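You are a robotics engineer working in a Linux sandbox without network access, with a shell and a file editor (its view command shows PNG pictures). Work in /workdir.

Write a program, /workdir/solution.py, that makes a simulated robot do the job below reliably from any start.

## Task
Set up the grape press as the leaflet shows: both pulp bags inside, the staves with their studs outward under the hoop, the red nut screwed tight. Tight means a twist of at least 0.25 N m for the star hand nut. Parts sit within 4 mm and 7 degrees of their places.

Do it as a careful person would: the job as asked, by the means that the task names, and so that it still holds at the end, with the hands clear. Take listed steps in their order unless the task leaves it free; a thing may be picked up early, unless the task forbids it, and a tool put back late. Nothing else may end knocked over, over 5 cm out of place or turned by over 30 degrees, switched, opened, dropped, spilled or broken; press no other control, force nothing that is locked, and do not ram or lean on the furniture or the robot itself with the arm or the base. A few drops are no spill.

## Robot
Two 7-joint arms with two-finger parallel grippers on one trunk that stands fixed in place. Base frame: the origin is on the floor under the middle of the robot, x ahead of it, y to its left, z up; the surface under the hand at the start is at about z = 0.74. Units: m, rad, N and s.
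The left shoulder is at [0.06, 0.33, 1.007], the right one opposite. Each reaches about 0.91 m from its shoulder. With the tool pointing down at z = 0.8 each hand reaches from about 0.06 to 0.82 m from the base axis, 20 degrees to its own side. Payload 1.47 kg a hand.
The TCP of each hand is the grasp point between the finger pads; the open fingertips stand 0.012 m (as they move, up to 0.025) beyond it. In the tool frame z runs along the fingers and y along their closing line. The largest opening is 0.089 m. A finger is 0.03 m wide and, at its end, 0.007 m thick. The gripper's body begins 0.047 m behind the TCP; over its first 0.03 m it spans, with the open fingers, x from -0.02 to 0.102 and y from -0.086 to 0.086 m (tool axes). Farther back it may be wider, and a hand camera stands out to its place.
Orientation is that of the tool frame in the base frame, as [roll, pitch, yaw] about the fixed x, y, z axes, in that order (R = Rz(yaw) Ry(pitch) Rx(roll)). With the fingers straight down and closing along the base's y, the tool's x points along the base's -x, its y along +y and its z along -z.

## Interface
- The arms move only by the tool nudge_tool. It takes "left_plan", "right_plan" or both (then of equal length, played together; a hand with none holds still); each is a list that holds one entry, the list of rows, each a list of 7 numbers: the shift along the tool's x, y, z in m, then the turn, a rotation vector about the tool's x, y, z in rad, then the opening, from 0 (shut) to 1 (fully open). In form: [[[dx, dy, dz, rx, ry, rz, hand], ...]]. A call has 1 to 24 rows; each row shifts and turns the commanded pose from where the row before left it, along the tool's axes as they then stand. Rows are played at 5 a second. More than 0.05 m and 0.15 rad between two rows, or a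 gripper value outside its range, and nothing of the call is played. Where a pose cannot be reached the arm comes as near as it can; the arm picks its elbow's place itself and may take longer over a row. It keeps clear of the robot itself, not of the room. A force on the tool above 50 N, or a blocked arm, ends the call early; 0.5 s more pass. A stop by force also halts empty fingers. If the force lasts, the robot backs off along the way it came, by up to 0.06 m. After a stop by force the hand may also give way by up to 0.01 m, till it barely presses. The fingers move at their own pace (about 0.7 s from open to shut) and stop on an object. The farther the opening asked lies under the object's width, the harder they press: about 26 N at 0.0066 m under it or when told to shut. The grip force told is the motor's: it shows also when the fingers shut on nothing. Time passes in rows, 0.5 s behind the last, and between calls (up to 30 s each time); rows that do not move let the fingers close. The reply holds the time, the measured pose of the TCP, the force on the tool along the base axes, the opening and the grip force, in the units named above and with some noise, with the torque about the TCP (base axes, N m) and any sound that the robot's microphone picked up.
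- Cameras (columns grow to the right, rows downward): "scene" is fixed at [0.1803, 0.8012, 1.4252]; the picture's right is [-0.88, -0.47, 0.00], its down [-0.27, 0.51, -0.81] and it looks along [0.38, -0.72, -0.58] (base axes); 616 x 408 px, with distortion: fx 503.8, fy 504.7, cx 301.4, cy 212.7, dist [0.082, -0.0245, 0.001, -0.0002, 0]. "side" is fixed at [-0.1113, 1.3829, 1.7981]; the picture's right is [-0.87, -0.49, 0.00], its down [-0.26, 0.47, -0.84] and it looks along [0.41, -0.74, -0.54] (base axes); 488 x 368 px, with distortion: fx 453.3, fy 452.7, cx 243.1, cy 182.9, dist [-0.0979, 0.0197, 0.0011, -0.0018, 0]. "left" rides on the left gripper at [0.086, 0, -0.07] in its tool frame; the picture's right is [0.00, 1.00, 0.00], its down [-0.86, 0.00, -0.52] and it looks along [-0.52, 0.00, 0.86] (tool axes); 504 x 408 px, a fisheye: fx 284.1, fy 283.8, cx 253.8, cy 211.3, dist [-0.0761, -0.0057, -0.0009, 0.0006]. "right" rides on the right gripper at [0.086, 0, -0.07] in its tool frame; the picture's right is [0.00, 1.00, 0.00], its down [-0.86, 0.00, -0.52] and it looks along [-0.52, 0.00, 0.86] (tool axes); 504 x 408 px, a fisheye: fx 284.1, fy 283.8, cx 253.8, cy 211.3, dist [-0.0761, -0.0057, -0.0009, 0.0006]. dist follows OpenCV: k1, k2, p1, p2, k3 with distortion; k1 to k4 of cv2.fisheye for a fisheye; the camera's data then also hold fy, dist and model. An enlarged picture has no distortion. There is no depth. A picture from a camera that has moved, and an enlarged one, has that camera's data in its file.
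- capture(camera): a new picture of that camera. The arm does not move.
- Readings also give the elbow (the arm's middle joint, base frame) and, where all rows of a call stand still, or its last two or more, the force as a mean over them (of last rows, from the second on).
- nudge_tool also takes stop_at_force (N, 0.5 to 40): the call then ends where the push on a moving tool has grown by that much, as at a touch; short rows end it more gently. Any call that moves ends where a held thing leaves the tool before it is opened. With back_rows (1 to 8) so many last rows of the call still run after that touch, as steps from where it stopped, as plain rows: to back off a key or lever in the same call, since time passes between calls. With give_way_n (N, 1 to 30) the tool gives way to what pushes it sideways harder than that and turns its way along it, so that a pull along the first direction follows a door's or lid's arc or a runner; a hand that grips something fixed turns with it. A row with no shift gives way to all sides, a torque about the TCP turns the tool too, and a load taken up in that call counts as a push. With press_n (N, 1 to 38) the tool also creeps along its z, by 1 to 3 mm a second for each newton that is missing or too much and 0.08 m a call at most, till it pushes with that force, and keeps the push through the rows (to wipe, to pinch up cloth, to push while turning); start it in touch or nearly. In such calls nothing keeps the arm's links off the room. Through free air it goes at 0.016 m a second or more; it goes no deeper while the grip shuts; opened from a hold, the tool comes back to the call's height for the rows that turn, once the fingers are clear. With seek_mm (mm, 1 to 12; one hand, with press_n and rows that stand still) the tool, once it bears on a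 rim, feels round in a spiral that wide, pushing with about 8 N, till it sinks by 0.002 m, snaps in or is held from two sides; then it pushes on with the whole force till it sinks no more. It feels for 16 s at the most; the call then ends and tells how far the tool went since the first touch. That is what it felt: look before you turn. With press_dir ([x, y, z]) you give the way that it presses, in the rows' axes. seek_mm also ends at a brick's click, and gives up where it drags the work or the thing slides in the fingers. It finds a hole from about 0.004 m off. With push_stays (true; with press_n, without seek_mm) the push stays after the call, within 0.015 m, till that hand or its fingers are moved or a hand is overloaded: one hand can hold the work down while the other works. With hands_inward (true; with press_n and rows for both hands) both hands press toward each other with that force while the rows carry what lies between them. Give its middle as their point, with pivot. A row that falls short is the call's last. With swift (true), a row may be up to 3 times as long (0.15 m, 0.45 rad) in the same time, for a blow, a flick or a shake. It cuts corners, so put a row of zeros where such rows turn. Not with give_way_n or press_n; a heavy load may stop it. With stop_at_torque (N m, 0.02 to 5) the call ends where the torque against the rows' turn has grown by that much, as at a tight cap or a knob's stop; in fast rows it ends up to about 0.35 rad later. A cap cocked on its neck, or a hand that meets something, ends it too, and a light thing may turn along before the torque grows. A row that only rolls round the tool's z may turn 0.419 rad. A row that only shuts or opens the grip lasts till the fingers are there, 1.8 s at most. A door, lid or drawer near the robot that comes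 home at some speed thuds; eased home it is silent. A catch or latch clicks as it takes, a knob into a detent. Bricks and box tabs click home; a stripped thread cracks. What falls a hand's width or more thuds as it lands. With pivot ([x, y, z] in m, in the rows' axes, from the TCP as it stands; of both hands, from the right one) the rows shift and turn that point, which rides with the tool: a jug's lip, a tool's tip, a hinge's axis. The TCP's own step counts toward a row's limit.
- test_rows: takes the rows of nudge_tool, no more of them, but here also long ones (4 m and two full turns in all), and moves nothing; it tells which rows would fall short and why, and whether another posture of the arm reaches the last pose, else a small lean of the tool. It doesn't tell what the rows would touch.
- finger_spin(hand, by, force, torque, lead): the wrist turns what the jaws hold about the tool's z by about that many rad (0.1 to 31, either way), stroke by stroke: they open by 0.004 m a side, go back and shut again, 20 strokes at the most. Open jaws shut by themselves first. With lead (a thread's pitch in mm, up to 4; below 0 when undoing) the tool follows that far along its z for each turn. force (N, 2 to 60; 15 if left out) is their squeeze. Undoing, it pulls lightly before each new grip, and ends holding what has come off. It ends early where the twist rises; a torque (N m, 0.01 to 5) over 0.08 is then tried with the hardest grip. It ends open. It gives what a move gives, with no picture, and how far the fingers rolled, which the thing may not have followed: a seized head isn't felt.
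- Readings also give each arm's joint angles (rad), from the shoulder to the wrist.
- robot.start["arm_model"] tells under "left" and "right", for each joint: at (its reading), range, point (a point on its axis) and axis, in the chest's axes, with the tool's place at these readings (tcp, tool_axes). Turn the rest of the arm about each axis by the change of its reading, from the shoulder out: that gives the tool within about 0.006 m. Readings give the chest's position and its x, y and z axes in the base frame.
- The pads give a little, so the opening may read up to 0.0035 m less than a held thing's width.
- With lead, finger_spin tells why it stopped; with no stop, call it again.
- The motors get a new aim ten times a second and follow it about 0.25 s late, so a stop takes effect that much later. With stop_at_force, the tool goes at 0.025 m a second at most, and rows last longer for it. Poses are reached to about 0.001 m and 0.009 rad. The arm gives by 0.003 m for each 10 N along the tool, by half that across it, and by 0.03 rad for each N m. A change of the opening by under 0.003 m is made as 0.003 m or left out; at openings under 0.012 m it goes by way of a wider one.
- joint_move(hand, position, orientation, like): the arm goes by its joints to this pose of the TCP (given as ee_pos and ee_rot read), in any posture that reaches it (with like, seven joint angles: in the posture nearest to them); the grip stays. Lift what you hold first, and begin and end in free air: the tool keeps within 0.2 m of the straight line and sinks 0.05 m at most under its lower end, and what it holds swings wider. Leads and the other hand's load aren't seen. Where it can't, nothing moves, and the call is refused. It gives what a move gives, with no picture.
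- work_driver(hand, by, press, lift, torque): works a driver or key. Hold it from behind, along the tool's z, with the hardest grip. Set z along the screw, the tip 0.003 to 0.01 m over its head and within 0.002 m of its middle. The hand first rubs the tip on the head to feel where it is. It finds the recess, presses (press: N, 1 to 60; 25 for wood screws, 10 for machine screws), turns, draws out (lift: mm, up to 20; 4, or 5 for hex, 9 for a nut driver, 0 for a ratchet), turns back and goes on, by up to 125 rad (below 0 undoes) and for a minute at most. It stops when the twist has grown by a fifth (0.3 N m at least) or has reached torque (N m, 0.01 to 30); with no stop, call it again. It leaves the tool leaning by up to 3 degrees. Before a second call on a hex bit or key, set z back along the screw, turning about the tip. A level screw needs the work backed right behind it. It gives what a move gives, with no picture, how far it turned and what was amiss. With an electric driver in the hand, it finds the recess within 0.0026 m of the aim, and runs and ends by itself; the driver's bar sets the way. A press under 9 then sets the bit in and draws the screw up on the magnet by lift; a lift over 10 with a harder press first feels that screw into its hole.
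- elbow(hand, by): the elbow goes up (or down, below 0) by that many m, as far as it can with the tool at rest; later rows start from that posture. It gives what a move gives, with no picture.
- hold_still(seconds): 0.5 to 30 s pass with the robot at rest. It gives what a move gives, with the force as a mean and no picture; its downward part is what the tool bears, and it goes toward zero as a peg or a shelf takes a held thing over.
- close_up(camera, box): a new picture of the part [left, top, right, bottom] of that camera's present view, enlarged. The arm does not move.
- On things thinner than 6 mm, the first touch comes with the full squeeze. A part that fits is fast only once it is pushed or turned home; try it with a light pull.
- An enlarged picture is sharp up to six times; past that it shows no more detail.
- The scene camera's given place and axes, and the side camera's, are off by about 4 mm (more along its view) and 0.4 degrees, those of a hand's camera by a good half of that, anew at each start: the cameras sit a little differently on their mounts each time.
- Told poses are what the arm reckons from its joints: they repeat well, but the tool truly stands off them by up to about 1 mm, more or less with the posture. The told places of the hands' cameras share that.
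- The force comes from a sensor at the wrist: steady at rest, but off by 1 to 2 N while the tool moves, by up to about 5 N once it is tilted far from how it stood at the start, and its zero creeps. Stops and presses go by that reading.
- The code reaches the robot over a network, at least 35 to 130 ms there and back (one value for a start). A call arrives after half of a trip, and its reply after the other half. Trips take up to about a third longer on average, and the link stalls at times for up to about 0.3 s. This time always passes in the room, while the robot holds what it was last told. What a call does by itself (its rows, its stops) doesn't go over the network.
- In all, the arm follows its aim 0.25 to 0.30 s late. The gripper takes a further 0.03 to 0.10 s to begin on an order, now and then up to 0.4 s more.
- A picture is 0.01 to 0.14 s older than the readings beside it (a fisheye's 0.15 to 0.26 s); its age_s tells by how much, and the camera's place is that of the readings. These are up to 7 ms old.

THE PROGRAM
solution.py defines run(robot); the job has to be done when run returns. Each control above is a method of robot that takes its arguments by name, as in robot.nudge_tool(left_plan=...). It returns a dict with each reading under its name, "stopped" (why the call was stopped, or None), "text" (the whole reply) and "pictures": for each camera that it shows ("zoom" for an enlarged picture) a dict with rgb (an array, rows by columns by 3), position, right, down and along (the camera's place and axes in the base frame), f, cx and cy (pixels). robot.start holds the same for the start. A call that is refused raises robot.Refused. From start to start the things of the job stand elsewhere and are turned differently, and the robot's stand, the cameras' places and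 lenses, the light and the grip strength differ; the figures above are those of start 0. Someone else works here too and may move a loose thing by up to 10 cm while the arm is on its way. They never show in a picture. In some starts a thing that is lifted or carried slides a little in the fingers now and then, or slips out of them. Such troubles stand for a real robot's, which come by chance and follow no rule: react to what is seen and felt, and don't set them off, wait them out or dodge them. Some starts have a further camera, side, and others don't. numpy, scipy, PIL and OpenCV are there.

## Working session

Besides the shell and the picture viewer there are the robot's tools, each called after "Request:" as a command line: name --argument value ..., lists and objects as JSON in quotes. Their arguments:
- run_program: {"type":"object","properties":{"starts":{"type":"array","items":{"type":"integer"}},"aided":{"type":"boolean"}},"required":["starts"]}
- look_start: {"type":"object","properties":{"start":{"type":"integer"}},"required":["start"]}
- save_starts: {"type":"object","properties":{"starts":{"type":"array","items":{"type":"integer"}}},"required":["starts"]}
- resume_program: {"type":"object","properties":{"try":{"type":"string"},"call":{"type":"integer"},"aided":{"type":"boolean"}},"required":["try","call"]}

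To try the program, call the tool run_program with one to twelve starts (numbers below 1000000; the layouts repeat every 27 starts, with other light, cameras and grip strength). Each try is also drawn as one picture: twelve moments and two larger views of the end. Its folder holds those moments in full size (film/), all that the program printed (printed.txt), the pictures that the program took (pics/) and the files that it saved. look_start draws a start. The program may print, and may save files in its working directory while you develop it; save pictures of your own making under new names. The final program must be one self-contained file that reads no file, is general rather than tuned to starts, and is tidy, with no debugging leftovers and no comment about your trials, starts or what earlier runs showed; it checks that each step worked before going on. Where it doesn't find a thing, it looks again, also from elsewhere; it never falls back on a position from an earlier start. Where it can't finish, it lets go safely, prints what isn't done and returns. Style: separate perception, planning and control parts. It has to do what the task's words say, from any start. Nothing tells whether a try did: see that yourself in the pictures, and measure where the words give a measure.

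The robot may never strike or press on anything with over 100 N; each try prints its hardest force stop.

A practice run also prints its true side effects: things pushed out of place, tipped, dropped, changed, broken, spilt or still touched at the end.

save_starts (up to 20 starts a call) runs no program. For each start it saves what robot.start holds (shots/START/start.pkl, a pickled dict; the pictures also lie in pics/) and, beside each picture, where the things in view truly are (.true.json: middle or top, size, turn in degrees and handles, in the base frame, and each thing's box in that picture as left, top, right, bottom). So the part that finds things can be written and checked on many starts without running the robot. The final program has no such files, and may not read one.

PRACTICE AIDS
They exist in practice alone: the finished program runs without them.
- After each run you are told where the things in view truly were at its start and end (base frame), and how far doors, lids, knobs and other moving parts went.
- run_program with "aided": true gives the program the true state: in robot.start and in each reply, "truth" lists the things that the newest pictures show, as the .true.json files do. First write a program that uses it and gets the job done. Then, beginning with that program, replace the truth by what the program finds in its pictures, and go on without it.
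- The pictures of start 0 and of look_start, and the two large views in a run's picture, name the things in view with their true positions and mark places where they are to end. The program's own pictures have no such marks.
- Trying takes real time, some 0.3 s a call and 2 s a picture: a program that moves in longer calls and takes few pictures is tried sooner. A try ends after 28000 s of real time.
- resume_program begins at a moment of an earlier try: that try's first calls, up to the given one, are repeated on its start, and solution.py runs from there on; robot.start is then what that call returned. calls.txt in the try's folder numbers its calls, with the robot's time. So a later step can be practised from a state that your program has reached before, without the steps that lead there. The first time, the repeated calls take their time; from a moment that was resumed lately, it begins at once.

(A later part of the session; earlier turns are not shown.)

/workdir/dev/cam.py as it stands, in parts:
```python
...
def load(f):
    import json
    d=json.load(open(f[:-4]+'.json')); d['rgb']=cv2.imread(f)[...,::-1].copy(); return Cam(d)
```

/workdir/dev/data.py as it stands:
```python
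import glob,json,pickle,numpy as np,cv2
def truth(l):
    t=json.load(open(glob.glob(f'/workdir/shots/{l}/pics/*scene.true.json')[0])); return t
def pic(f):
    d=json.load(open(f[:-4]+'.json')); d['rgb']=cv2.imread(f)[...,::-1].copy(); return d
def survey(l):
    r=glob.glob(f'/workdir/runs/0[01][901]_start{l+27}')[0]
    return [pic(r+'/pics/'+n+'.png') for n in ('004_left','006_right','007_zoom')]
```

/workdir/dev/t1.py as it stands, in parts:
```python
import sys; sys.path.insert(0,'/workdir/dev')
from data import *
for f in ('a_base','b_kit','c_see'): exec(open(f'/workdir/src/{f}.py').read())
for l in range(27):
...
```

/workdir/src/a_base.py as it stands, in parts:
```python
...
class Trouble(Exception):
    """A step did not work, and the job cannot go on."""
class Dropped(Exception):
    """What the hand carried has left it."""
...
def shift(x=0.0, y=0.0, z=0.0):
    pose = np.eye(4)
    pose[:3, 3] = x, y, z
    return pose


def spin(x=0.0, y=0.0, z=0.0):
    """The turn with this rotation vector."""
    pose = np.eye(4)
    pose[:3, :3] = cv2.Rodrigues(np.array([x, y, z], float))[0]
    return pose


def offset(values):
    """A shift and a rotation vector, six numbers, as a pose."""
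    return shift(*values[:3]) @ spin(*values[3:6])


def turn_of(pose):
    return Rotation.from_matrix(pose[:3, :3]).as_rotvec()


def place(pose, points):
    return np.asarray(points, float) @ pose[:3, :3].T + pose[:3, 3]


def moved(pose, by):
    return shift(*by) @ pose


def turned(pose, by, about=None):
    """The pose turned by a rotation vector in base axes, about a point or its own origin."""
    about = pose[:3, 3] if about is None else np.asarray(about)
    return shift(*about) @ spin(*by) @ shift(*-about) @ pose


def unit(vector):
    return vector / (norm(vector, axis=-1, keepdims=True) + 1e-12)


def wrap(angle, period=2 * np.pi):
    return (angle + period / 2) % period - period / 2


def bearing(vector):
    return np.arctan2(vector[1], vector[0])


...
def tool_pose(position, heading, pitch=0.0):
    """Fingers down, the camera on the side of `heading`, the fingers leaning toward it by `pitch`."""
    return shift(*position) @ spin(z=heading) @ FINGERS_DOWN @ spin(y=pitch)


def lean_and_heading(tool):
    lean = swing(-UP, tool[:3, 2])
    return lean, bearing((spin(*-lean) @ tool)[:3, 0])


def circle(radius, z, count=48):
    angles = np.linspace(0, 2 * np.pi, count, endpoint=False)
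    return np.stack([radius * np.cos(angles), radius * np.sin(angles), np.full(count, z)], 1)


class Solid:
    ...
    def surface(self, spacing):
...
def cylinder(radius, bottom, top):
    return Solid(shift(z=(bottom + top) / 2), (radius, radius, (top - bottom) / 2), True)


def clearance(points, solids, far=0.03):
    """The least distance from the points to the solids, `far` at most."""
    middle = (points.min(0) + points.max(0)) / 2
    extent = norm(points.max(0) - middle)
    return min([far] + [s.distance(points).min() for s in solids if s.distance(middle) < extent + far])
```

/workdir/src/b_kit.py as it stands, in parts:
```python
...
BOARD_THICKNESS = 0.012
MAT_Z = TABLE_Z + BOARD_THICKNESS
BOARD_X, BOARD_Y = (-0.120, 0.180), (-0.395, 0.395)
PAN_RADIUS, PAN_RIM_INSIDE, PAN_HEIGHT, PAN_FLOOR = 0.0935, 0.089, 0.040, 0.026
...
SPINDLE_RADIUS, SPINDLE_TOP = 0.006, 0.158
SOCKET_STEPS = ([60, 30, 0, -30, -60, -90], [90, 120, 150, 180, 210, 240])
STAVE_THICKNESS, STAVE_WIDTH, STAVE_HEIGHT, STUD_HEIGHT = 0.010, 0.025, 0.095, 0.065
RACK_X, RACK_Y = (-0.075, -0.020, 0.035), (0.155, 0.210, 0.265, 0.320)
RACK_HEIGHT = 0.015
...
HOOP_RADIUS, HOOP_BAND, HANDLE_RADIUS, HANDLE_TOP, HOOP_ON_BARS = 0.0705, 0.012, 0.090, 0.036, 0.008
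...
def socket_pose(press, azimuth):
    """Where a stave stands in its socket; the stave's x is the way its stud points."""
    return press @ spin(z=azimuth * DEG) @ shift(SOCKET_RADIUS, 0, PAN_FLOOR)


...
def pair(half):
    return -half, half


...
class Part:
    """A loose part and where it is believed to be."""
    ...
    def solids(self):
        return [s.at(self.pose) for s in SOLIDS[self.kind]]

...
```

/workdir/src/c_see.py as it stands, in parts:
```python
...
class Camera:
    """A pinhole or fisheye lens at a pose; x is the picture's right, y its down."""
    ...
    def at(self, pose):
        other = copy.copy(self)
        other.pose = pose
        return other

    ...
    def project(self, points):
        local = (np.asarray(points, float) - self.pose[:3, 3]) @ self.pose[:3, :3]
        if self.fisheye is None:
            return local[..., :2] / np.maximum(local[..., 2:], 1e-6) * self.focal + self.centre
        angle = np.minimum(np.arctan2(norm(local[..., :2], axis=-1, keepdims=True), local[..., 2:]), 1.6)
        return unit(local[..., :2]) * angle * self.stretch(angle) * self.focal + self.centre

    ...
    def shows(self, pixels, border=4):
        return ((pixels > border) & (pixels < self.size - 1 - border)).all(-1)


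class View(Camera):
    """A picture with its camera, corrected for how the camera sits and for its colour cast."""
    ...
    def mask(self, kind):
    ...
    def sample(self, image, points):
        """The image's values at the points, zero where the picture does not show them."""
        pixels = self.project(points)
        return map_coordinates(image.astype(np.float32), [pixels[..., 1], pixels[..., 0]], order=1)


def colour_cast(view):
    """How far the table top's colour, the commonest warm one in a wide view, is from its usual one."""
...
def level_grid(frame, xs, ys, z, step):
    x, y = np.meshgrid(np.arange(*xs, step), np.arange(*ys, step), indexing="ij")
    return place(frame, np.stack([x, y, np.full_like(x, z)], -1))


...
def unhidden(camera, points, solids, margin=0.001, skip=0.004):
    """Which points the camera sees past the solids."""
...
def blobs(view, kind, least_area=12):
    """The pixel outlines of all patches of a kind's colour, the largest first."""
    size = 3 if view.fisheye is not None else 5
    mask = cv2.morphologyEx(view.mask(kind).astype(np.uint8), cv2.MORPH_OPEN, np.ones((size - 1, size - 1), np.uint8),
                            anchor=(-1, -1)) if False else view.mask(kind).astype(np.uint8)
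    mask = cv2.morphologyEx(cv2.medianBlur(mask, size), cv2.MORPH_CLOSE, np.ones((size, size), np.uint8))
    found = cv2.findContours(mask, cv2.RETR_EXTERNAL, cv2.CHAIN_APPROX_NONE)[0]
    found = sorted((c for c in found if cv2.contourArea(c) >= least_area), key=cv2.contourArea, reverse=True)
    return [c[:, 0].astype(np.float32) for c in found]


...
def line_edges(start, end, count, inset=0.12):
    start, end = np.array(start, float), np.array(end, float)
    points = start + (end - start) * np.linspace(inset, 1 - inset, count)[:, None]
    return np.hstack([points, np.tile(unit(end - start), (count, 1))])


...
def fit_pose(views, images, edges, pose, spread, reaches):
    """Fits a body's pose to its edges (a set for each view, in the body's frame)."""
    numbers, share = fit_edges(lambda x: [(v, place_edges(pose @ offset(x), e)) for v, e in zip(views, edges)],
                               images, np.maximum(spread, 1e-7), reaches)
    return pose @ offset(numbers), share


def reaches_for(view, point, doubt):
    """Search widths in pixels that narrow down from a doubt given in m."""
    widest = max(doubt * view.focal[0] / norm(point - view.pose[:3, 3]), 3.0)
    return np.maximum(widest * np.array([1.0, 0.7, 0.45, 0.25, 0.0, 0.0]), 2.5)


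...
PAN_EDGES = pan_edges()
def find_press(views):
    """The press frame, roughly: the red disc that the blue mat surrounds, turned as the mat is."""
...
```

```bash
cd /workdir; cat > dev/t2.py <<'E'
import sys; sys.path.insert(0,'/workdir/dev')
from data import *
for f in ('a_base','b_kit','c_see'): exec(open(f'/workdir/src/{f}.py').read())
ims=[]
for l in range(27):
    T=truth(l)['things']; p=np.array(T[0]['centre'])+[.0105,0,0]
    P=shift(p[0],p[1],MAT_Z)@spin(z=(T[0]['yaw']+90)*DEG)
    V=[View(d) for d in survey(l)[:2]]
    g=level_grid(P,(-.36,.3),(-.62,.62),-0.012,0.003)
    im=np.stack([np.where((g[...,1]>p[1]*0.3),V[0].sample(V[0].rgb[...,k],g),V[1].sample(V[1].rgb[...,k],g)) for k in (2,1,0)],-1)[::-1,::-1]
    im=np.ascontiguousarray((im*1.3).clip(0,255).astype(np.uint8))
    f=lambda x,y:(int((.62-y)/.003),int((.3-x)/.003))
    cv2.line(im,f(.2,-.2),f(.2,.225),(0,255,0),1); cv2.circle(im,f(.138,-.177),17,(0,255,0),1); cv2.putText(im,str(l),(3,14),0,.6,(0,255,255),2)
    ims.append(im)
    st=pickle.load(open(f'/workdir/shots/{l}/start.pkl','rb')); 
    if l%5==0: print(st['chest position'],st['arm_model']['left']['point'][0])
ims+=[ims[0]*0]*3
cv2.imwrite('/workdir/v/a.png',np.vstack([np.hstack(ims[r*5:r*5+5]) for r in range(6)]))
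E
python3 dev/t2.py
```

```text
[0.0001, 0.0001, 1.0073] [0.06, 0.33, 0.0]
[0.0001, 0.0001, 1.007] [0.06, 0.33, 0.0]
[0.0, -0.0, 1.0069] [0.06, 0.33, 0.0]
[0.0, -0.0, 1.007] [0.06, 0.33, 0.0]
[0.0002, -0.0001, 1.0071] [0.06, 0.33, 0.0]
[-0.0, 0.0, 1.0071] [0.06, 0.33, 0.0]
```

View /workdir/v/a.png

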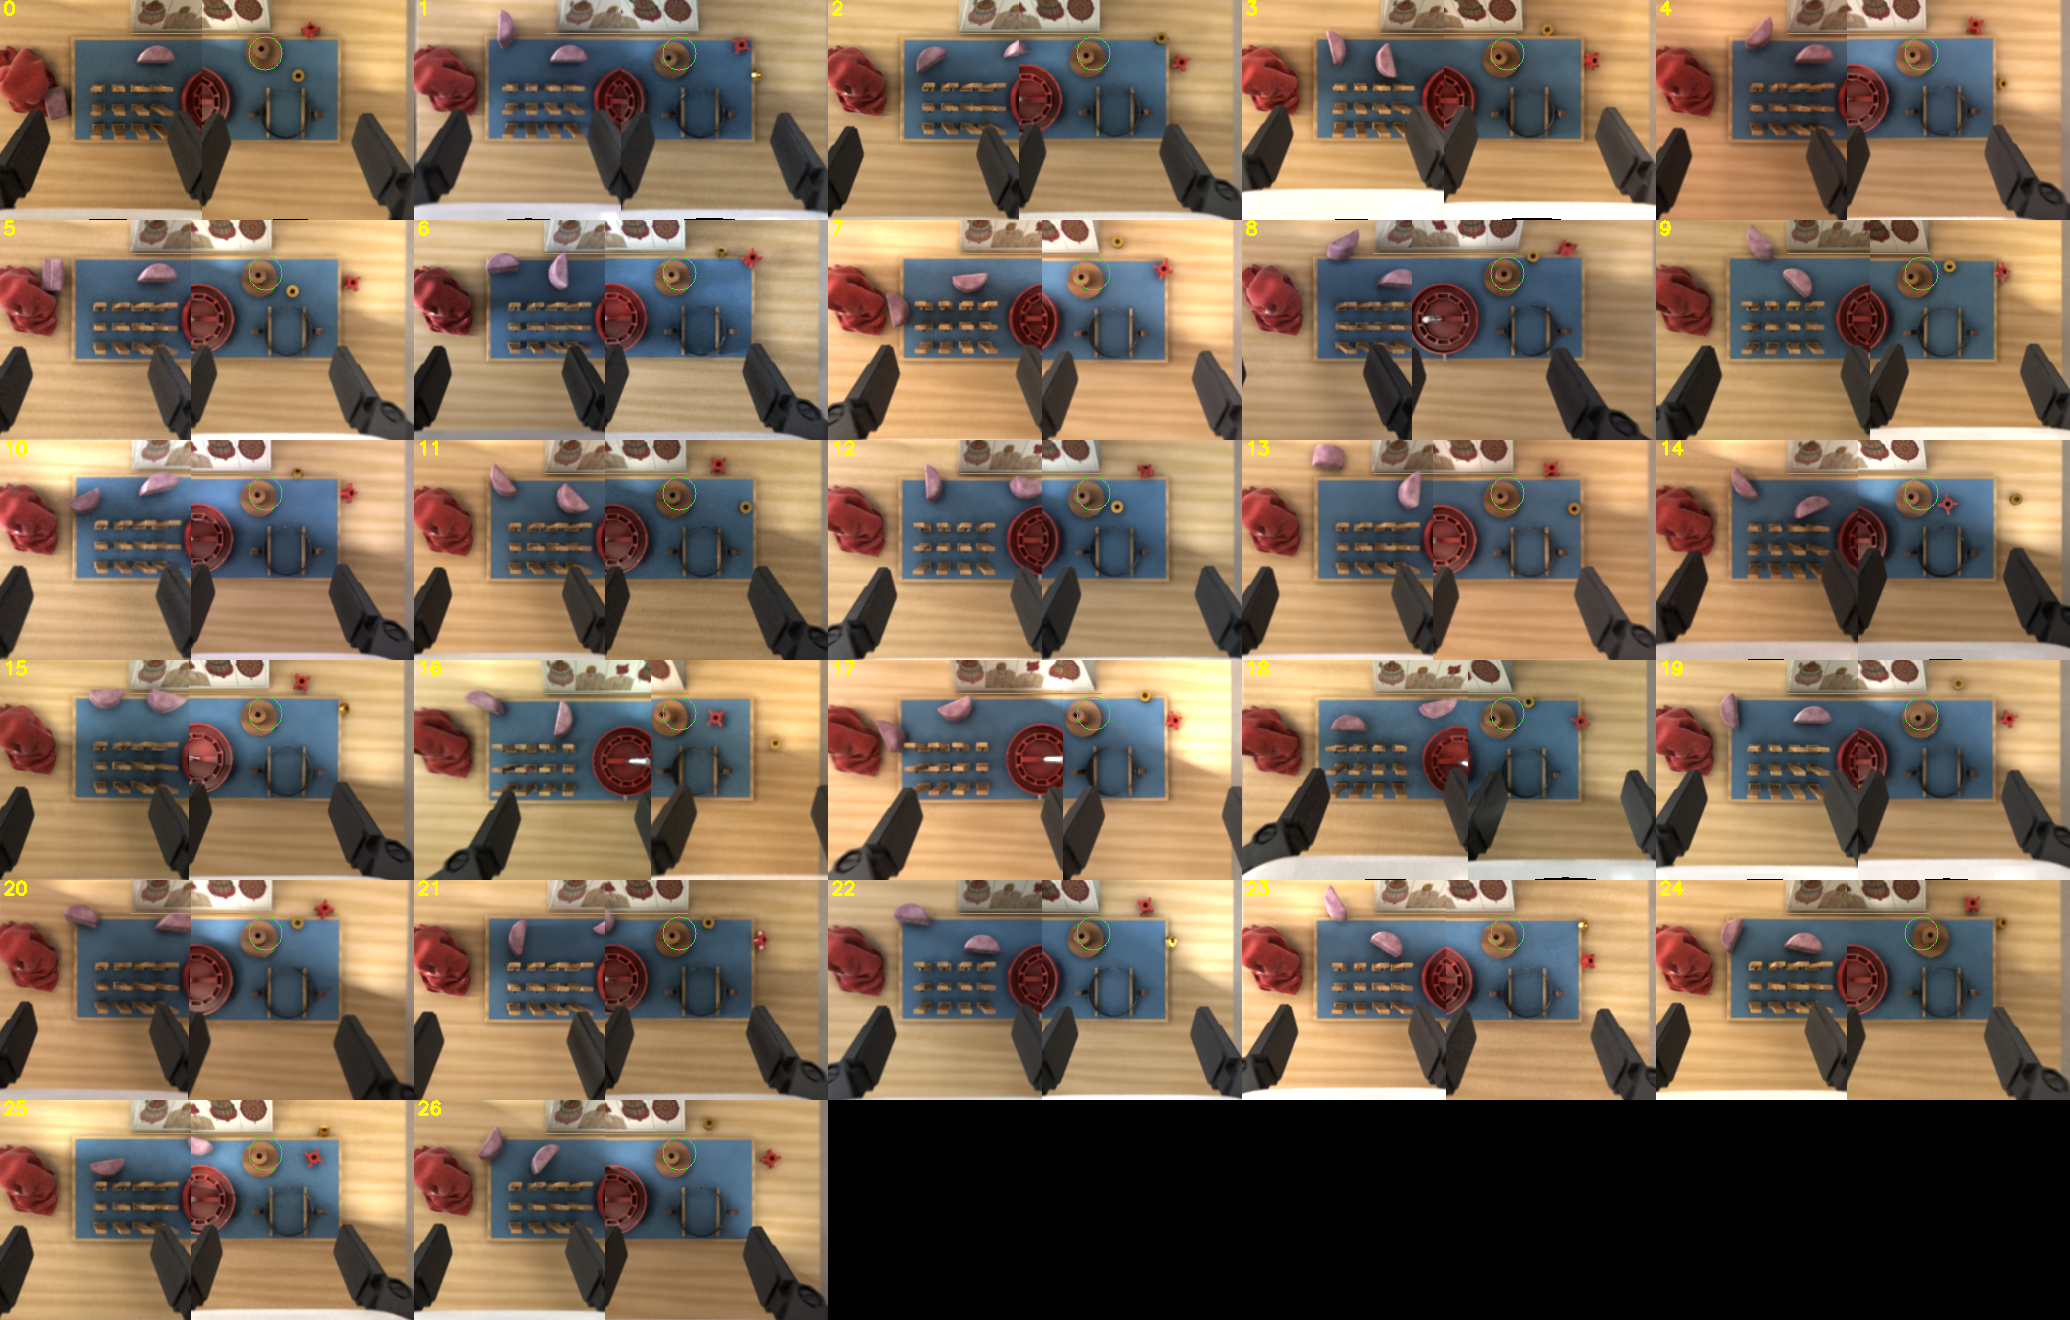

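```bash
cd /workdir; python3 - <<'E'
s=open('src/c_see.py').read()
a=s.index("    mask = cv2.morphologyEx(view.mask(kind).astype(np.uint8), cv2.MORPH_OPEN"); b=s.index("    found = cv2.findContours")
s=s[:a]+"    mask = cv2.medianBlur(view.mask(kind).astype(np.uint8), size)\n    mask = cv2.morphologyEx(mask, cv2.MORPH_CLOSE, np.ones((size, size), np.uint8))\n"+s[b:]
open('src/c_see.py','w').write(s)
E
cat >> src/b_kit.py <<'E'

FIXTURES = {
    "table": [box(pair(2), pair(2), (-0.2, -BOARD_THICKNESS))],
    "board": [box(BOARD_X, BOARD_Y, (-0.02, 0))],
    "leaflet": [box((0, 0.10), (-0.205, 0.230), (0, 0.305)).at(shift(0.198, 0, -BOARD_THICKNESS) @ spin(y=27 * DEG))],
    "pan": [cylinder(PAN_RADIUS, 0, PAN_HEIGHT), box((-0.115, 0), pair(0.008), (0, PAN_FLOOR))],
    "spindle": [cylinder(SPINDLE_RADIUS, 0, SPINDLE_TOP)],
    "holders": [box((x - 0.009, x + 0.009), (y - 0.017, y + 0.017), (0, RACK_HEIGHT)) for x in RACK_X for y in RACK_Y],
    "bars": [box((-0.11, 0.04), (y - 0.006, y + 0.006), (0, HOOP_ON_BARS)) for y in (-0.19, -0.29)],
}

E
cat > src/d_see2.py <<'E'

# ------------------------------------------------------------------------------- staves

STAVE_ROUNDING = 0.001


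def woodiness(view):
    """High on bare wood, low on the red pan."""
    return view.rgb[..., 1] - 0.45 * view.rgb[..., 0]


def stave_top_edges():
    x, y, z = STAVE_THICKNESS / 2, STAVE_WIDTH / 2, STAVE_HEIGHT - STAVE_ROUNDING / 2
    corners = [[-x, -y, z], [-x, y, z], [x, y, z], [x, -y, z]]
    return np.vstack([line_edges(corners[k - 1], corners[k], 4 if k % 2 == 0 else 9) for k in range(4)])


def stave_outline_edges(view, pose, low, high):
    """The edges of a stave, between two heights on it, that stand out against what lies behind."""
    half = np.array([STAVE_THICKNESS, STAVE_WIDTH, STAVE_HEIGHT]) / 2
    eye = place(inverse(pose), view.pose[:3, 3]) - half[2] * UP
    core, edges = half - STAVE_ROUNDING, []
    for along, (a, b) in enumerate(((1, 2), (0, 2), (0, 1))):
        for sign_a, sign_b in itertools.product((1, -1), repeat=2):
            if (sign_a * eye[a] > core[a]) == (sign_b * eye[b] > core[b]):
                continue
            middle, direction = np.zeros(3), np.eye(3)[along]
            middle[[a, b]] = sign_a * core[a], sign_b * core[b]
            outward = unit(np.cross(direction, eye - middle))
            if outward @ middle < 0:
                outward, direction = -outward, -direction
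            middle = middle + STAVE_ROUNDING * outward + half[2] * UP
            edges.append(line_edges(middle + direction * core[along], middle - direction * core[along],
                                    int(core[along] / (0.001 if along == 2 else 0.0004)), 0.06))
    edges = np.vstack(edges)
    return edges[(edges[:, 2] >= low) & (edges[:, 2] <= high)]


def find_rack_stave(view, pose, solids):
    """Refines where a stave stands, by its outline against the mat; None if it is not there."""
    edges = stave_outline_edges(view, pose, RACK_HEIGHT + 0.02, 1.0)
    edges = edges[unhidden(view, place(pose, edges[:, :3]), solids)]
    pose, share = fit_pose([view], [view.rgb[..., 0] - view.rgb[..., 2]], [edges], pose,
                           [0.002, 0.002, 0, 0, 0, 0.01], reaches_for(view, pose[:3, 3], 0.003))
    print("   rack share", round(share, 2), len(edges))  # dbg
    return pose if share > 0.4 else None


def see_held_stave(view, pose, solids):
    """Where the stave in the hand is, by the outline of its lower half; and how well that fits."""
    edges = stave_outline_edges(view, pose, -1.0, 0.05)
    edges = edges[unhidden(view, place(pose, edges[:, :3]), solids)]
    edges = np.vstack([edges] + 2 * [edges[edges[:, 2] < 0.002]])
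    return fit_pose([view], [woodiness(view)], [edges], pose, [0.002, 0.004, 0.0003, 0.004, 0.01, 0.004],
                    reaches_for(view, pose[:3, 3], 0.005))


def see_pan(view, press, solids):
    """The press frame as this one view shows it; and how well that fits."""
    edges = PAN_EDGES[view.shows(view.project(place(press, PAN_EDGES[:, :3])))]
    edges = edges[unhidden(view, place(press, edges[:, :3]), solids, 0.002)]
    return fit_pose([view], [view.rgb[..., 0]], [edges], press, [0.001, 0.001, 0, 0, 0, 0.002],
                    reaches_for(view, press[:3, 3], 0.0016))

E
cat > src/e_plan.py <<'E'

# ======================================================================================
# Planning
# ======================================================================================

HANDS = ("left", "right")
SIDE = {"left": 1, "right": -1}
SHOULDER = {hand: np.array([0.06, 0.33 * SIDE[hand], 1.007]) for hand in HANDS}
ARM_LENGTH, WRIST_OFFSET, WRIST_TO_TCP = 0.649, 0.076, 0.247
LEAST_SLACK = 0.006
MOST_TWIST = 150 * DEG
FULL_GAP = 0.089
CAMERA_ON_TOOL = np.array([0.086, 0.0, -0.07])
SIGHT_ANGLE = 25 * DEG  # a line of sight this far off the tool's z passes the fingers
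CLEAR_Z = MAT_Z + SPINDLE_TOP + 0.022  # what is carried across stays above this


def slack(hand, tool):
    """How much farther the arm could stretch at this pose."""
    axis = tool[:3, 2]
    to_wrist = tool[:3, 3] - WRIST_TO_TCP * axis - SHOULDER[hand]
    along = to_wrist @ axis
    return ARM_LENGTH - np.hypot(along, norm(to_wrist - along * axis) - WRIST_OFFSET)


def outward(hand, position):
    return bearing(position - SHOULDER[hand])


def twist_of(hand, tool):
    """How far the camera's side is turned from pointing away from the shoulder: the last joint's angle."""
    return wrap(lean_and_heading(tool)[1] - outward(hand, tool[:3, 3]))


def reachable(hand, tool):
    return slack(hand, tool) >= LEAST_SLACK and abs(twist_of(hand, tool)) <= MOST_TWIST


def posture(hand, tool):
    """Joint angles near the elbow-up posture for this pose."""
    mirror = -SIDE[hand]
    return [mirror * outward(hand, tool[:3, 3]), 0.0, 0.0, 1.7, 0.0, 1.2, -mirror * twist_of(hand, tool)]


def within_reach(hand, tool, wanted=0.012, about=None):
    """The pose, leant outward as far as the arm needs to reach it."""
    away = spin(z=outward(hand, tool[:3, 3]))[:3, 0]
    for _ in range(120):
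        if slack(hand, tool) >= wanted:
            break
        tool = turned(tool, np.cross(away, UP) * 0.5 * DEG, about)
    return tool


def fingertip(gap):
    """How far the fingertips stand beyond the TCP at this gap."""
    return np.sqrt(0.055 ** 2 - (gap / 2 - 0.009) ** 2) - 0.030


def gripper_solids(gap):
    tip, inside = fingertip(gap), gap / 2
    finger = [box(pair(0.0155), (inside, inside + 0.007), (tip - 0.009, tip)),
              box(pair(0.0155), (inside, inside + 0.012), (tip - 0.038, tip - 0.009)),
              box(pair(0.0155), (inside, inside + 0.024), (tip - 0.070, tip - 0.038)),
              box(pair(0.009), (inside, inside + 0.041), (-0.085, tip - 0.055))]
    return finger + [part.at(spin(z=np.pi)) for part in finger] + [
        box(pair(0.024), pair(0.05), (-0.08, -0.047)), box(pair(0.033), pair(0.05), (-0.12, -0.08)),
        box(pair(0.045), pair(0.05), (-0.25, -0.12)), box((-0.058, 0), pair(0.03), (-0.12, -0.076)),
        box((0.071, 0.112), pair(0.017), (-0.10, -0.061)), box((0, 0.08), pair(0.017), (-0.13, -0.085))]


GRIPPER_POINTS = {}


def gripper_points(gap):
    key = round(gap / 0.002)
    if key not in GRIPPER_POINTS:
        GRIPPER_POINTS[key] = np.vstack([s.surface(0.006 if s.half.max() < 0.02 else 0.012)
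                                         for s in gripper_solids(key * 0.002)])
    return GRIPPER_POINTS[key]


def room(tool, gap, solids, back=(0.0,), direction=None):
    """How clear of the solids the gripper stays at this pose and so far back along a direction."""
    direction = -tool[:3, 2] if direction is None else direction
    points = place(tool, gripper_points(gap))
    return min(clearance(points + distance * direction, solids) for distance in back)


def route(hand, start, goal, hanging):
    """Three legs from pose to pose: up, across and down. `hanging` are the points, in the
    tool frame, that must pass over the press. Where the arm is too short, the tool leans."""
    def raised(tool):
        return moved(tool, max(CLEAR_Z - place(tool, hanging)[:, 2].min(), 0) * UP)

    def leg(a, b):
        (lean_a, _), (lean_b, _) = lean_and_heading(a), lean_and_heading(b)
        twist_a, twist_b = twist_of(hand, a), twist_of(hand, b)
        count = int(max(norm(b[:3, 3] - a[:3, 3]) / 0.042, norm(turn_of(inverse(a) @ b)) / 0.13,
                        abs(twist_b - twist_a) / 0.125) + 0.98)
        poses = []
        for t in np.arange(1, count + 1) / max(count, 1):
            position = a[:3, 3] + t * (b[:3, 3] - a[:3, 3])
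            level = tool_pose(position, outward(hand, position) + twist_a + t * (twist_b - twist_a))
            poses.append(within_reach(hand, turned(level, lean_a + t * (lean_b - lean_a)), wanted))
        return poses

    wanted = max(min(0.012, slack(hand, start), slack(hand, goal)) - 0.0005, 0.002)
    return [leg(start, raised(start)), leg(raised(start), raised(goal)), leg(raised(goal), goal)[:-1] + [goal]]


def view_pose(hand, target, distance, solids, twist=0.0, pitch=SIGHT_ANGLE, sideways=0.0):
    """A tool pose from which the hand's camera looks at the target, clear of the solids."""
    heading = outward(hand, target)
    axes = turned(tool_pose((0, 0, 0), heading + twist, pitch), spin(z=heading)[:3, 0] * sideways)
    sight = place(axes, [-np.sin(SIGHT_ANGLE), 0, np.cos(SIGHT_ANGLE)])
    for farther in np.arange(0, 0.2, 0.02):
        tool = moved(axes, target - (distance + farther) * sight - place(axes, CAMERA_ON_TOOL))
        tool = within_reach(hand, tool, 0.02, target)
        if room(tool, FULL_GAP, solids, (0, 0.04, 0.08), UP) > 0.018:
            break
    return tool


# ------------------------------------------------------------------------------- staves

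STAVE_GAP = 0.028  # the opening with which the fingers come down on a stave
LOOK_SWING, LOOK_HEIGHT = 7 * DEG, 0.010


def stave_grasp(side, pitch):
    """The tool in the stave's frame: the pads on the top of its faces, the camera on one side."""
    tips = [0, side * 0.009 * np.sin(pitch), STAVE_HEIGHT - 0.013 + 0.008 * abs(np.sin(pitch))]
    return tool_pose(tips, side * np.pi / 2, pitch) @ shift(z=-fingertip(STAVE_THICKNESS))


def socket_entry(hand, socket, lean):
    """The stave at the mouth of its socket, its top leaning toward the shoulder by `lean`."""
    away = spin(z=outward(hand, socket[:3, 3]))[:3, 0]
    return turned(moved(socket, (PAN_HEIGHT - PAN_FLOOR) * UP), np.cross(away, UP) * lean)


def look_pose(entry, grasp):
    """Above the socket, with the stave's foot swung outward, clear of its neighbours."""
    return turned(moved(entry @ grasp, LOOK_HEIGHT * UP), -entry[:3, 1] * LOOK_SWING)


def stave_ways(stave, socket):
    """Ways to take this stave to this socket that the arms reach, the best first:
    (cost, hand, grasp, lean in the socket)."""
    ways = []
    for hand, side, pitch in itertools.product(HANDS, (1, -1), np.array([0, 8, 16, 24, 30, -8, -16, -24]) * DEG):
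        grasp = stave_grasp(side, pitch)
        if not reachable(hand, stave @ grasp):
            continue
        for lean in np.arange(0, 5.1, 1.0) * DEG:
            tool = socket_entry(hand, socket, lean) @ grasp
            if reachable(hand, tool):
                cost = ((pitch / (14 * DEG)) ** 2 + (lean / (1.7 * DEG)) ** 2 + (twist_of(hand, tool) / 2.5) ** 2
                        + 0.4 * (hand == "right") + max(0.012 - slack(hand, tool), 0) * 100)
                ways.append((cost, hand, grasp, lean))
                break
    return sorted(ways, key=lambda way: way[0])


def assign_staves(staves, sockets):
    """For each socket the stave that is easiest to bring there, all taken together."""
    costs = [[min([1e3] + [way[0] for way in stave_ways(stave.pose, socket)]) for stave in staves] for socket in sockets]
    order = 0.001 * np.outer(np.arange(len(sockets)), np.arange(len(staves)))
    return dict(zip(*linear_sum_assignment(np.array(costs) - order)))

E
cat > dev/t3.py <<'E'
import sys,time; sys.path.insert(0,'/workdir/dev')
for f in ('a_base','b_kit','c_see','d_see2','e_plan'): exec(open(f'/workdir/src/{f}.py').read())
for x,y in [(.605,-.02),(.655,-.159),(.655,-.07),(.655,-.04),(.655,-.012),(.655,0.01),(.655,.03),(.655,.06),(.655,.13),(.605,.08)]:
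    P=shift(x,y,MAT_Z); t=time.time()
    st=[Part('stave',P@shift(a,b,0)@spin(z=np.pi)) for a in RACK_X for b in RACK_Y]
    az=SOCKET_STEPS[0]+SOCKET_STEPS[1]; so=[socket_pose(P,a) for a in az]
    A=assign_staves(st,so); out=[]
    for i,a in enumerate(az):
        w=stave_ways(st[A[i]].pose,so[i])
        if not w: out.append(f'{a}:NONE'); continue
        c,h,g,l=w[0]; out.append(f'{a}:{h[0]}{A[i]},p{np.arcsin(g[2,0])/DEG:.0f},l{l/DEG:.0f}')
    print(x,y,' '.join(out),round(time.time()-t,1))
E
python3 dev/t3.py
```

```text
0.605 -0.02 60:l0,p0,l0 30:l2,p0,l0 0:l3,p0,l0 -30:r1,p0,l0 -60:r4,p0,l0 -90:l5,p0,l0 90:l6,p0,l0 120:l7,p0,l0 150:l8,p0,l0 180:l9,p0,l0 210:l10,p0,l0 240:l11,p0,l0 1.1
0.655 -0.159 60:r0,p0,l0 30:r1,p0,l0 0:r2,p0,l0 -30:r3,p-8,l0 -60:r4,p0,l0 -90:r5,p0,l0 90:l7,p8,l0 120:l9,p8,l0 150:l10,p8,l1 180:l11,p8,l0 210:r6,p-8,l0 240:r8,p0,l0 1.3
0.655 -0.07 60:l2,p8,l0 30:l3,p16,l0 0:r0,p8,l0 -30:r1,p0,l0 -60:r4,p0,l0 -90:l5,p16,l0 90:l6,p0,l0 120:l7,p0,l0 150:l8,p0,l0 180:l9,p0,l0 210:l10,p0,l0 240:l11,p8,l0 1.2
0.655 -0.04 60:l2,p8,l0 30:l3,p8,l0 0:l5,p24,l0 -30:r0,p0,l0 -60:r1,p-8,l1 -90:r4,p-8,l0 90:l6,p0,l0 120:l7,p0,l0 150:l8,p0,l0 180:l9,p0,l0 210:l10,p0,l0 240:l11,p8,l0 1.2
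0.655 -0.012 60:l1,p0,l0 30:l2,p8,l0 0:l3,p16,l1 -30:r0,p0,l1 -60:l4,p16,l1 -90:l5,p8,l0 90:l6,p0,l0 120:l7,p0,l0 150:l8,p0,l0 180:l9,p0,l0 210:l10,p0,l0 240:l11,p0,l0 1.1
0.655 0.01 60:l0,p0,l0 30:l1,p8,l0 0:l2,p16,l0 -30:l3,p0,l5 -60:l4,p8,l1 -90:l5,p8,l0 90:l6,p0,l0 120:l7,p0,l0 150:l8,p0,l0 180:l9,p0,l0 210:l10,p0,l0 240:l11,p0,l0 1.1
0.655 0.03 60:l0,p0,l0 30:l1,p8,l0 0:l2,p8,l1 -30:l3,p0,l4 -60:l4,p8,l0 -90:l5,p0,l0 90:l6,p0,l0 120:l7,p0,l0 150:l8,p0,l0 180:l9,p0,l0 210:l10,p0,l0 240:l11,p0,l0 1.0
0.655 0.06 60:l0,p0,l0 30:l1,p0,l0 0:l2,p8,l0 -30:l3,p0,l2 -60:l4,p8,l0 -90:l5,p0,l0 90:l6,p0,l0 120:l7,p0,l0 150:l8,p0,l0 180:l9,p0,l0 210:l10,p0,l0 240:l11,p0,l0 1.0
0.655 0.13 60:l0,p0,l0 30:l1,p0,l0 0:l2,p0,l0 -30:l3,p0,l0 -60:l4,p0,l0 -90:l5,p0,l0 90:l6,p0,l0 120:l7,p0,l0 150:l8,p0,l0 180:l9,p0,l0 210:l10,p0,l0 240:l11,p0,l0 1.0
0.605 0.08 60:l0,p0,l0 30:l1,p0,l0 0:l2,p0,l0 -30:l3,p0,l0 -60:l4,p0,l0 -90:l5,p0,l0 90:l6,p0,l0 120:l7,p0,l0 150:l8,p0,l0 180:l9,p0,l0 210:l10,p0,l0 240:l11,p0,l0 0.9
```

```bash
cd /workdir; cat > src/g_control.py <<'E'

# ======================================================================================
# Control
# ======================================================================================

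LONGEST_STEP, WIDEST_TURN, MOST_ROWS = 0.048, 0.145, 24


class Link:
    """The robot, and its newest readings."""

    def __init__(self, robot):
        self.robot, self.readings, self.at_rest = robot, robot.start, True

    def call(self, control, **arguments):
        self.readings = getattr(self.robot, control)(**arguments)
        return self.readings

    def rest(self):
        """Pictures and forces lag behind a move."""
        if not self.at_rest:
            self.call("hold_still", seconds=0.5)
            self.at_rest = True


class Arm:
    """One arm with its gripper and its camera."""

    def __init__(self, link, name):
        self.link, self.name = link, name
        self.aim = self.pose
        self.opening = min(self.gap / FULL_GAP, 1.0)
        self.held, self.grasp, self.held_gap = None, None, 0.0
        self.lens = Camera(link.readings["pictures"][name])
        self.mount = inverse(self.pose) @ self.lens.pose
        self.mount_error, self.cast = np.eye(4), np.zeros(2)

    # ------------------------------------------------------------------------ readings

    def read(self, what):
        return np.array(self.link.readings[f"{self.name}_{what}"], float)

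    @property
    def pose(self):
        return shift(*self.read("ee_pos")) @ spin(*Rotation.from_euler("xyz", self.read("ee_rot")).as_rotvec())

    @property
    def gap(self):
        return float(self.read("finger_gap"))

    @property
    def force(self):
        return self.read("force")

    def held_pose(self):
        return self.pose @ inverse(self.grasp)

    # ------------------------------------------------------------------------ pictures

    def view(self, control, **arguments):
        self.link.rest()
        pictures = self.link.call(control, camera=self.name, **arguments)["pictures"]
        return View(pictures["zoom" if control == "close_up" else self.name], self.mount_error, self.cast)

    def glance(self):
        return self.view("capture")

    def zoom(self, points, margin):
        """An enlarged picture of the points and `margin` round them."""
        camera = self.lens.at(self.pose @ self.mount @ self.mount_error)
        pixels = camera.project(points)
        pad = margin * camera.focal[0] / norm(np.mean(points, 0) - camera.pose[:3, 3])
        half = np.clip((pixels.max(0) - pixels.min(0)).max() / 2 + pad, 42, 150)
        middle = np.clip((pixels.max(0) + pixels.min(0)) / 2, half, camera.size - half - 1)
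        return self.view("close_up", box=[int(v) for v in (*(middle - half), *(middle + half))])

    # --------------------------------------------------------------------------- moves

    def rows_to(self, poses, step):
        """The rows from the commanded pose through these poses, each with the pose it ends at."""
        rows, at = [], self.aim
        for pose in poses:
            travel, turn = pose[:3, 3] - at[:3, 3], turn_of(inverse(at) @ pose)
            count = int(max(norm(travel) / step, norm(turn) / WIDEST_TURN) - 1e-6) + 1
            for _ in range(max(count, 1)):
                row = [*(travel / count @ at[:3, :3]), *(turn / count)]
                at = at @ offset(row)
                rows.append(([float(v) for v in row] + [float(self.opening)], at))
        return rows

    def play(self, poses, step=LONGEST_STEP, rest=False, **options):
        """Moves through the poses. Gives None, or why the robot stopped early."""
        rows = self.rows_to(list(poses) + 2 * rest * [poses[-1]], step)
        stopped = None
        while rows and not stopped:
            now, rows = rows[:MOST_ROWS], rows[MOST_ROWS:]
            stopped = self.link.call("nudge_tool", **{f"{self.name}_plan": [[row for row, _ in now]]}, **options)["stopped"]
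            self.aim = self.nearest_to_tool([self.aim] + [pose for _, pose in now]) if stopped else now[-1][1]
            if stopped and "as much as was asked" not in stopped: print("   STOP", stopped)  # dbg
            self.link.at_rest = rest and not stopped
            self.check_hold()
        error = inverse(self.aim) @ self.pose
        if options.get("press_n") or norm(error[:3, 3]) > 0.006 or norm(turn_of(error)) > 0.04:
            if not options.get("press_n"): print("   RESYNC", (error[:3, 3] * 1000).round(1), turn_of(error).round(3), self.read("joint angles"))  # dbg
            self.aim = self.pose
        return stopped

    def nearest_to_tool(self, path):
        """The pose on the path where the tool has got to: there a stop leaves the commanded pose."""
        tool = self.pose
        between = [moved(a, t * (b[:3, 3] - a[:3, 3])) @ spin(*t * turn_of(inverse(a) @ b))
                   for a, b in zip(path, path[1:]) for t in np.linspace(0, 1, 21)]
        return min(between, key=lambda p: norm(p[:3, 3] - tool[:3, 3]) + 0.03 * norm(p[:3, :3] - tool[:3, :3]))

    def check_hold(self):
        if self.held is not None and self.gap < 0.55 * self.held_gap:
            part, part.pose = self.held, self.held_pose()
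            self.held = None
            raise Dropped(part.kind)

    def move(self, pose, **options):
        return self.play([pose], **options)

    def move_by(self, by, **options):
        return self.move(moved(self.aim, by), **options)

    def travel(self, goal, rest=False):
        """Goes to a pose in free air, over everything on the table."""
        hanging = gripper_points(self.gap)
        if self.held is not None:
            hanging = np.vstack([hanging, place(inverse(self.grasp), CORNERS[self.held.kind])])
        for _ in range(3):
            up, across, down = route(self.name, self.aim, goal, hanging)
            if self.held is None and abs(self.read("joint angles")[2]) > 0.6:
                print("   elbow reset", self.read("joint angles"))  # dbg
                self.play(up + [within_reach(self.name, moved(up[-1] if up else self.aim, 0.05 * UP), 0.02)])
                self.swing_to(self.aim)
                continue
            if not self.play(up + up[-1:] + across + across[-1:] + down, rest=rest):
                if norm(self.pose[:3, 3] - goal[:3, 3]) < 0.006:
                    return
        raise Trouble(f"the {self.name} arm does not get to {goal[:3, 3].round(3)}")

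    def swing_to(self, goal):
        """Goes by the joints, into the elbow-up posture; only well above the table."""
        self.link.call("joint_move", hand=self.name, position=goal[:3, 3].tolist(),
                       orientation=Rotation.from_matrix(goal[:3, :3]).as_euler("xyz").tolist(),
                       like=[float(angle) for angle in posture(self.name, goal)])
        self.aim, self.link.at_rest = goal, False

    def centre(self, point, target, tolerance=0.0004):
        """Corrects by the readings till a point of the tool frame is over the target."""
        for _ in range(2):
            error = (target - place(self.pose, point)) * (1, 1, 0)
            if norm(error) > tolerance:
                self.move_by(error)

    def open_to(self, gap):
        self.opening = float(np.clip(gap / FULL_GAP, 0, 1))

    def set_gap(self, gap):
        self.open_to(gap)
        self.move(self.aim)

    def grip(self, part, grasp, least, most):
        """Shuts the fingers; tells whether they hold something of the expected width."""
        self.set_gap(0.0)
        if least <= self.gap <= most:
            self.held, self.grasp, self.held_gap = part, grasp, self.gap
        print("   grip", part.kind, self.gap, self.read("grip_force"), self.force)  # dbg
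        return self.held is not None

    def release(self, wider):
        """Opens the fingers by that much more."""
        if self.held is not None:
            self.held.pose = self.held_pose()
        self.held = None
        self.set_gap(self.gap + wider)

E
cat > src/h_job.py <<'E'

# ======================================================================================
# The job
# ======================================================================================

def survey_pose(hand):
    return tool_pose((0.56, 0.27 * SIDE[hand], 1.10), 0.0, 31 * DEG)


def rest_pose(hand):
    return tool_pose((0.40, 0.46 * SIDE[hand], 1.03), 0.25 * SIDE[hand], 10 * DEG)


class Job:
    def __init__(self, robot):
        self.link = Link(robot)
        self.arms = {hand: Arm(self.link, hand) for hand in HANDS}
        self.press = None
        self.parts = []
        self.clutter = []
        self.rack = []
        self.mouth_error = {hand: 0.0 for hand in HANDS}

    def log(self, *words):  # dbg
        print(f"[{self.link.readings['time_s']:.0f}s #{self.link.robot.count}]", *words)  # dbg

    def solids(self, *without):
        """Everything on the table, but for some parts or named fixtures."""
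        fixed = [s.at(self.press) for name, solids in FIXTURES.items() if name not in without for s in solids]
        return fixed + self.clutter + [s for part in self.parts if part not in without for s in part.solids()]

    def use(self, hand):
        """The arm, with the other one out of its way."""
        for other in self.arms.values():
            if other.name != hand and norm(other.aim[:3, 3] - rest_pose(other.name)[:3, 3]) > 0.02:
                other.travel(rest_pose(other.name))
        return self.arms[hand]

    # ------------------------------------------------------------------ looking round

    def survey(self):
        """Finds the press and tells each hand's camera how it sits."""
        for arm in self.arms.values():
            arm.open_to(FULL_GAP)
            arm.move_by(max(1.06 - arm.aim[2, 3], 0) * UP)
            arm.swing_to(survey_pose(arm.name))
        views = []
        for arm in self.arms.values():
            arm.cast = colour_cast(arm.glance())
            views.append(arm.glance())
        self.press = find_press(views)
        if self.press is None:
            raise Trouble("the press is not in sight")
        for hand in reversed(HANDS):
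            self.calibrate(self.use(hand))
        self.rack = [Part("stave", self.press @ shift(x, y, 0) @ spin(z=np.pi)) for x in RACK_X for y in RACK_Y]
        self.parts += self.rack

    def calibrate(self, arm):
        target, views = place(self.press, PAN_HEIGHT * UP), []
        for twist, pitch in np.array([(-70, 10), (0, 30), (70, 10)]) * DEG:
            arm.travel(view_pose(arm.name, target, 0.27, self.solids(), twist * SIDE[arm.name], pitch), rest=True)
            views.append(arm.zoom(place(self.press, CORNERS["pan"]), 0.025))
        press, error, share = calibrate(views, self.press)
        self.log("calibrated", arm.name, press[:3, 3].round(4), round(bearing(press[:, 0]) / DEG, 2), (error[:3, 3] * 1000).round(1), (turn_of(error) * 1000).round(1), round(share, 2))  # dbg
        if share < 0.3:
            raise Trouble("the pan does not show clearly")
        self.press, arm.mount_error = press, error

    # ------------------------------------------------------------------------- staves

    def set_staves(self):
        for number, step in enumerate(SOCKET_STEPS):
            waiting = [socket_pose(self.press, a) for later in SOCKET_STEPS[number:] for a in later]
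            choice = assign_staves(self.rack, waiting)
            moves = [(self.rack[choice[k]], waiting[k]) for k in range(len(step))]
            for stave, socket in sorted(moves, key=lambda move: stave_ways(move[0].pose, move[1])[0][1], reverse=True):
                self.set_stave(stave, socket)
                self.rack.remove(stave)

    def set_stave(self, stave, socket):
        others = self.solids(stave)
        for _, hand, grasp, lean in stave_ways(stave.pose, socket):
            entry = socket_entry(hand, socket, lean)
            if (room(stave.pose @ grasp, STAVE_GAP, others) > 0.003
                    and room(look_pose(entry, grasp), STAVE_THICKNESS, others, (0, 0.04), UP) > 0.002):
                break
        else:
            raise Trouble("no arm can bring a stave to its socket")
        arm = self.use(hand)
        self.log("stave", hand, "az", round(bearing(socket[:, 0]) / DEG), "pitch", round(np.arcsin(grasp[2, 0]) / DEG), "lean", round(lean / DEG), "slack", round(slack(hand, entry @ grasp), 3))  # dbg
        self.take_stave(arm, stave, grasp)
        self.seat_stave(arm, stave, entry)

    def take_stave(self, arm, stave, grasp):
        arm.open_to(STAVE_GAP)
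        arm.travel(within_reach(arm.name, moved(stave.pose @ grasp, 0.035 * UP), 0.004), rest=True)
        found = find_rack_stave(arm.zoom(stave.corners(), 0.015), stave.pose, self.solids(stave))
        if found is not None: self.log("rack", ((inverse(stave.pose) @ found)[:3, 3] * 1000).round(1))  # dbg
        if arm.move(stave.pose @ grasp, stop_at_force=8):
            raise Trouble("the fingers met something")
        if not arm.grip(stave, inverse(stave.pose) @ arm.pose, 0.007, 0.013):
            raise Trouble("no stave")
        arm.grasp = shift(x=-arm.grasp[0, 3]) @ arm.grasp
        arm.move_by(0.022 * UP)

    def aim_stave(self, arm, entry):
        """Looks at the stave's foot and the socket together; gives the socket's mouth as seen."""
        stave = arm.held
        view = arm.zoom(np.vstack([place(arm.held_pose(), [[0, 0, 0], [0, 0, 0.05]]), entry[:3, 3]]), 0.028)
        others = self.solids(stave, "pan", "board", "table")
        stave.pose, stave_share = see_held_stave(view, arm.held_pose(), others)
        fingers = [s.at(arm.pose) for s in gripper_solids(arm.gap)[:8]]
        press, pan_share = see_pan(view, self.press, others + stave.solids() + fingers)
        self.log("seen stave", ((inverse(arm.held_pose()) @ stave.pose)[:3, 3] * 1000).round(1), (turn_of(inverse(arm.held_pose()) @ stave.pose) * 1000).round(), round(stave_share, 2), "pan", ((press - self.press)[:2, 3] * 1000).round(1), round(pan_share, 2))  # dbg
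        if stave_share > 0.4:
            arm.grasp = inverse(stave.pose) @ arm.pose
        return press @ inverse(self.press) @ entry if pan_share > 0.3 else entry

    def seat_stave(self, arm, stave, entry):
        depth = PAN_HEIGHT - PAN_FLOOR
        for attempt in range(4):
            look = within_reach(arm.name, look_pose(entry, arm.grasp), 0.004)
            if attempt:
                arm.play([moved(arm.aim, 0.012 * UP), look], rest=True)
            else:
                arm.travel(look, rest=True)
            mouth = self.aim_stave(arm, entry)
            foot = inverse(arm.grasp)[:3, 3]
            arm.play([moved(mouth, 0.008 * UP) @ arm.grasp, moved(mouth, 0.003 * UP) @ arm.grasp], rest=True)
            e0 = (place(inverse(mouth), place(arm.pose, foot)) * 1000).round(1)  # dbg
            arm.centre(foot, mouth[:3, 3])
            e1 = (place(inverse(mouth), place(arm.pose, foot)) * 1000).round(1)  # dbg
            stop = arm.move_by(-0.008 * mouth[:3, 2], step=0.001, stop_at_force=3)
            self.log("probe", e0, e1, (place(inverse(mouth), place(arm.pose, foot)) * 1000).round(1), bool(stop), arm.force)  # dbg
            if mouth[2, 3] - place(arm.pose, foot)[2] < 0.003:
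                arm.zoom(place(arm.held_pose(), [[0, 0, 0]]), 0.02)  # dbg
                self.wiggle(arm, 0.003)
                self.log("wiggle", (place(inverse(mouth), place(arm.pose, foot)) * 1000).round(1), arm.force)  # dbg
            if mouth[2, 3] - place(arm.pose, foot)[2] >= 0.003:
                stop = arm.move(moved(arm.aim, (mouth[2, 3] - depth - 0.004 - place(arm.pose, foot)[2]) * mouth[:3, 2]), step=0.002, stop_at_force=4)
                self.log("home", (place(inverse(mouth), place(arm.pose, foot)) * 1000).round(1), bool(stop), arm.force)  # dbg
                if mouth[2, 3] - place(arm.pose, foot)[2] >= 0.007:
                    arm.release(0.008)
                    arm.move_by(0.025 * UP)
                    return
        raise Trouble("a stave does not go into its socket")

    @staticmethod
    def wiggle(arm, radius):
        """Presses lightly and feels round for the hole."""
        radii = np.minimum(0.0004 * np.arange(1, 19), radius)
        spiral = [moved(arm.aim, r * spin(z=k * 60 * DEG)[:3, 0]) for k, r in enumerate(radii)]
        down = (-UP @ arm.aim[:3, :3]).tolist()
        arm.play(spiral + [arm.aim], rest=True, press_n=2.5, press_dir=down)

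E
cat > build.sh <<'E'
#!/bin/bash
# usage: build.sh main.py [final]
cd /workdir
cat src/[a-y]_*.py "$1" > solution.py
if [ "$2" = final ]; then sed -i '/# dbg$/d' solution.py; fi
python3 -m py_compile solution.py && python3 -m pyflakes solution.py 2>/dev/null
E
chmod +x build.sh
cat > dev/harness.py <<'E'


import pickle, time, traceback
np.set_printoptions(suppress=True, linewidth=200)
class Rec:
    def __init__(s, robot):
        s.r = robot; s.start = robot.start; s.Refused = robot.Refused; s.count = 0; s.logs = []; s.real = {}
    def __getattr__(s, name):
        if name.startswith('__'): raise AttributeError(name)
        def f(**k):
            t = time.time(); out = getattr(s.r, name)(**k); s.count += 1
            s.real[name] = s.real.get(name, 0) + time.time() - t
            s.logs.append((s.count, name, k, {a: b for a, b in out.items() if a != 'pictures'})); return out
        return f
def checkpoint(job, tag):
    r, rd = job.link.robot, job.link.readings
    job.link.robot = None; job.link.readings = {a: b for a, b in rd.items() if a != 'pictures'}
    def plain(o):
        return o
    with open(f'state_{r.count}.pkl', 'wb') as f: Pick(f).dump((r.count, job))
    job.link.robot, job.link.readings = r, rd
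    print(f'== checkpoint {tag} call {r.count} t {rd["time_s"]}')
class Pick(pickle.Pickler):
    def reducer_override(s, o):
        if isinstance(o, type) and globals().get(o.__name__) is o and o.__name__ in OURS: return (str.upper, ('@' + o.__name__,))
        if type(o).__name__ in OURS: return (dict, (), None, None, iter([('__cls__', type(o).__name__), ('vars', vars(o))]))
        return NotImplemented
OURS = ('Job', 'Link', 'Arm', 'Part', 'Solid', 'Camera', 'View')
def revive(o, memo):
    if id(o) in memo: return memo[id(o)]
    if isinstance(o, dict) and '__cls__' in o:
        n = object.__new__(globals()[o['__cls__']]); memo[id(o)] = n
        for k, v in o['vars'].items(): setattr(n, k, revive(v, memo))
        return n
    if isinstance(o, dict): return {k: revive(v, memo) for k, v in o.items()}
    if isinstance(o, list): return [revive(v, memo) for v in o]
    if isinstance(o, tuple): return tuple(revive(v, memo) for v in o)
    return o
def restore(path, rec):
    count, raw = pickle.load(open(path, 'rb')); job = revive(raw, {})
    if rec is not None: job.link.robot = rec; job.link.readings = rec.start; rec.count = count
    return job
def run(robot):
    rec = Rec(robot); t = time.time()
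    try: main(rec)
    except Exception: traceback.print_exc(file=__import__('sys').stdout)
    print('real', round(time.time() - t), {k: round(v) for k, v in rec.real.items()})
    pickle.dump(rec.logs, open('log.pkl', 'wb'))
E
cat > dev/m_a.py <<'E'
def main(robot):
    job = Job(robot); job.survey(); checkpoint(job, 'survey')
    so = [socket_pose(job.press, a) for a in SOCKET_STEPS[0] + SOCKET_STEPS[1]]; A = assign_staves(job.rack, so)
    for k in (0, 1, 2, 3):
        job.set_stave(job.rack[A[k]], so[k]); checkpoint(job, 'stave')
E
cat > mk.sh <<'E'
#!/bin/bash
cd /workdir; cat dev/harness.py "$1" > /tmp/main.py; ./build.sh /tmp/main.py
E
chmod +x mk.sh; ./mk.sh dev/m_a.py
```

```text
(no output)
```

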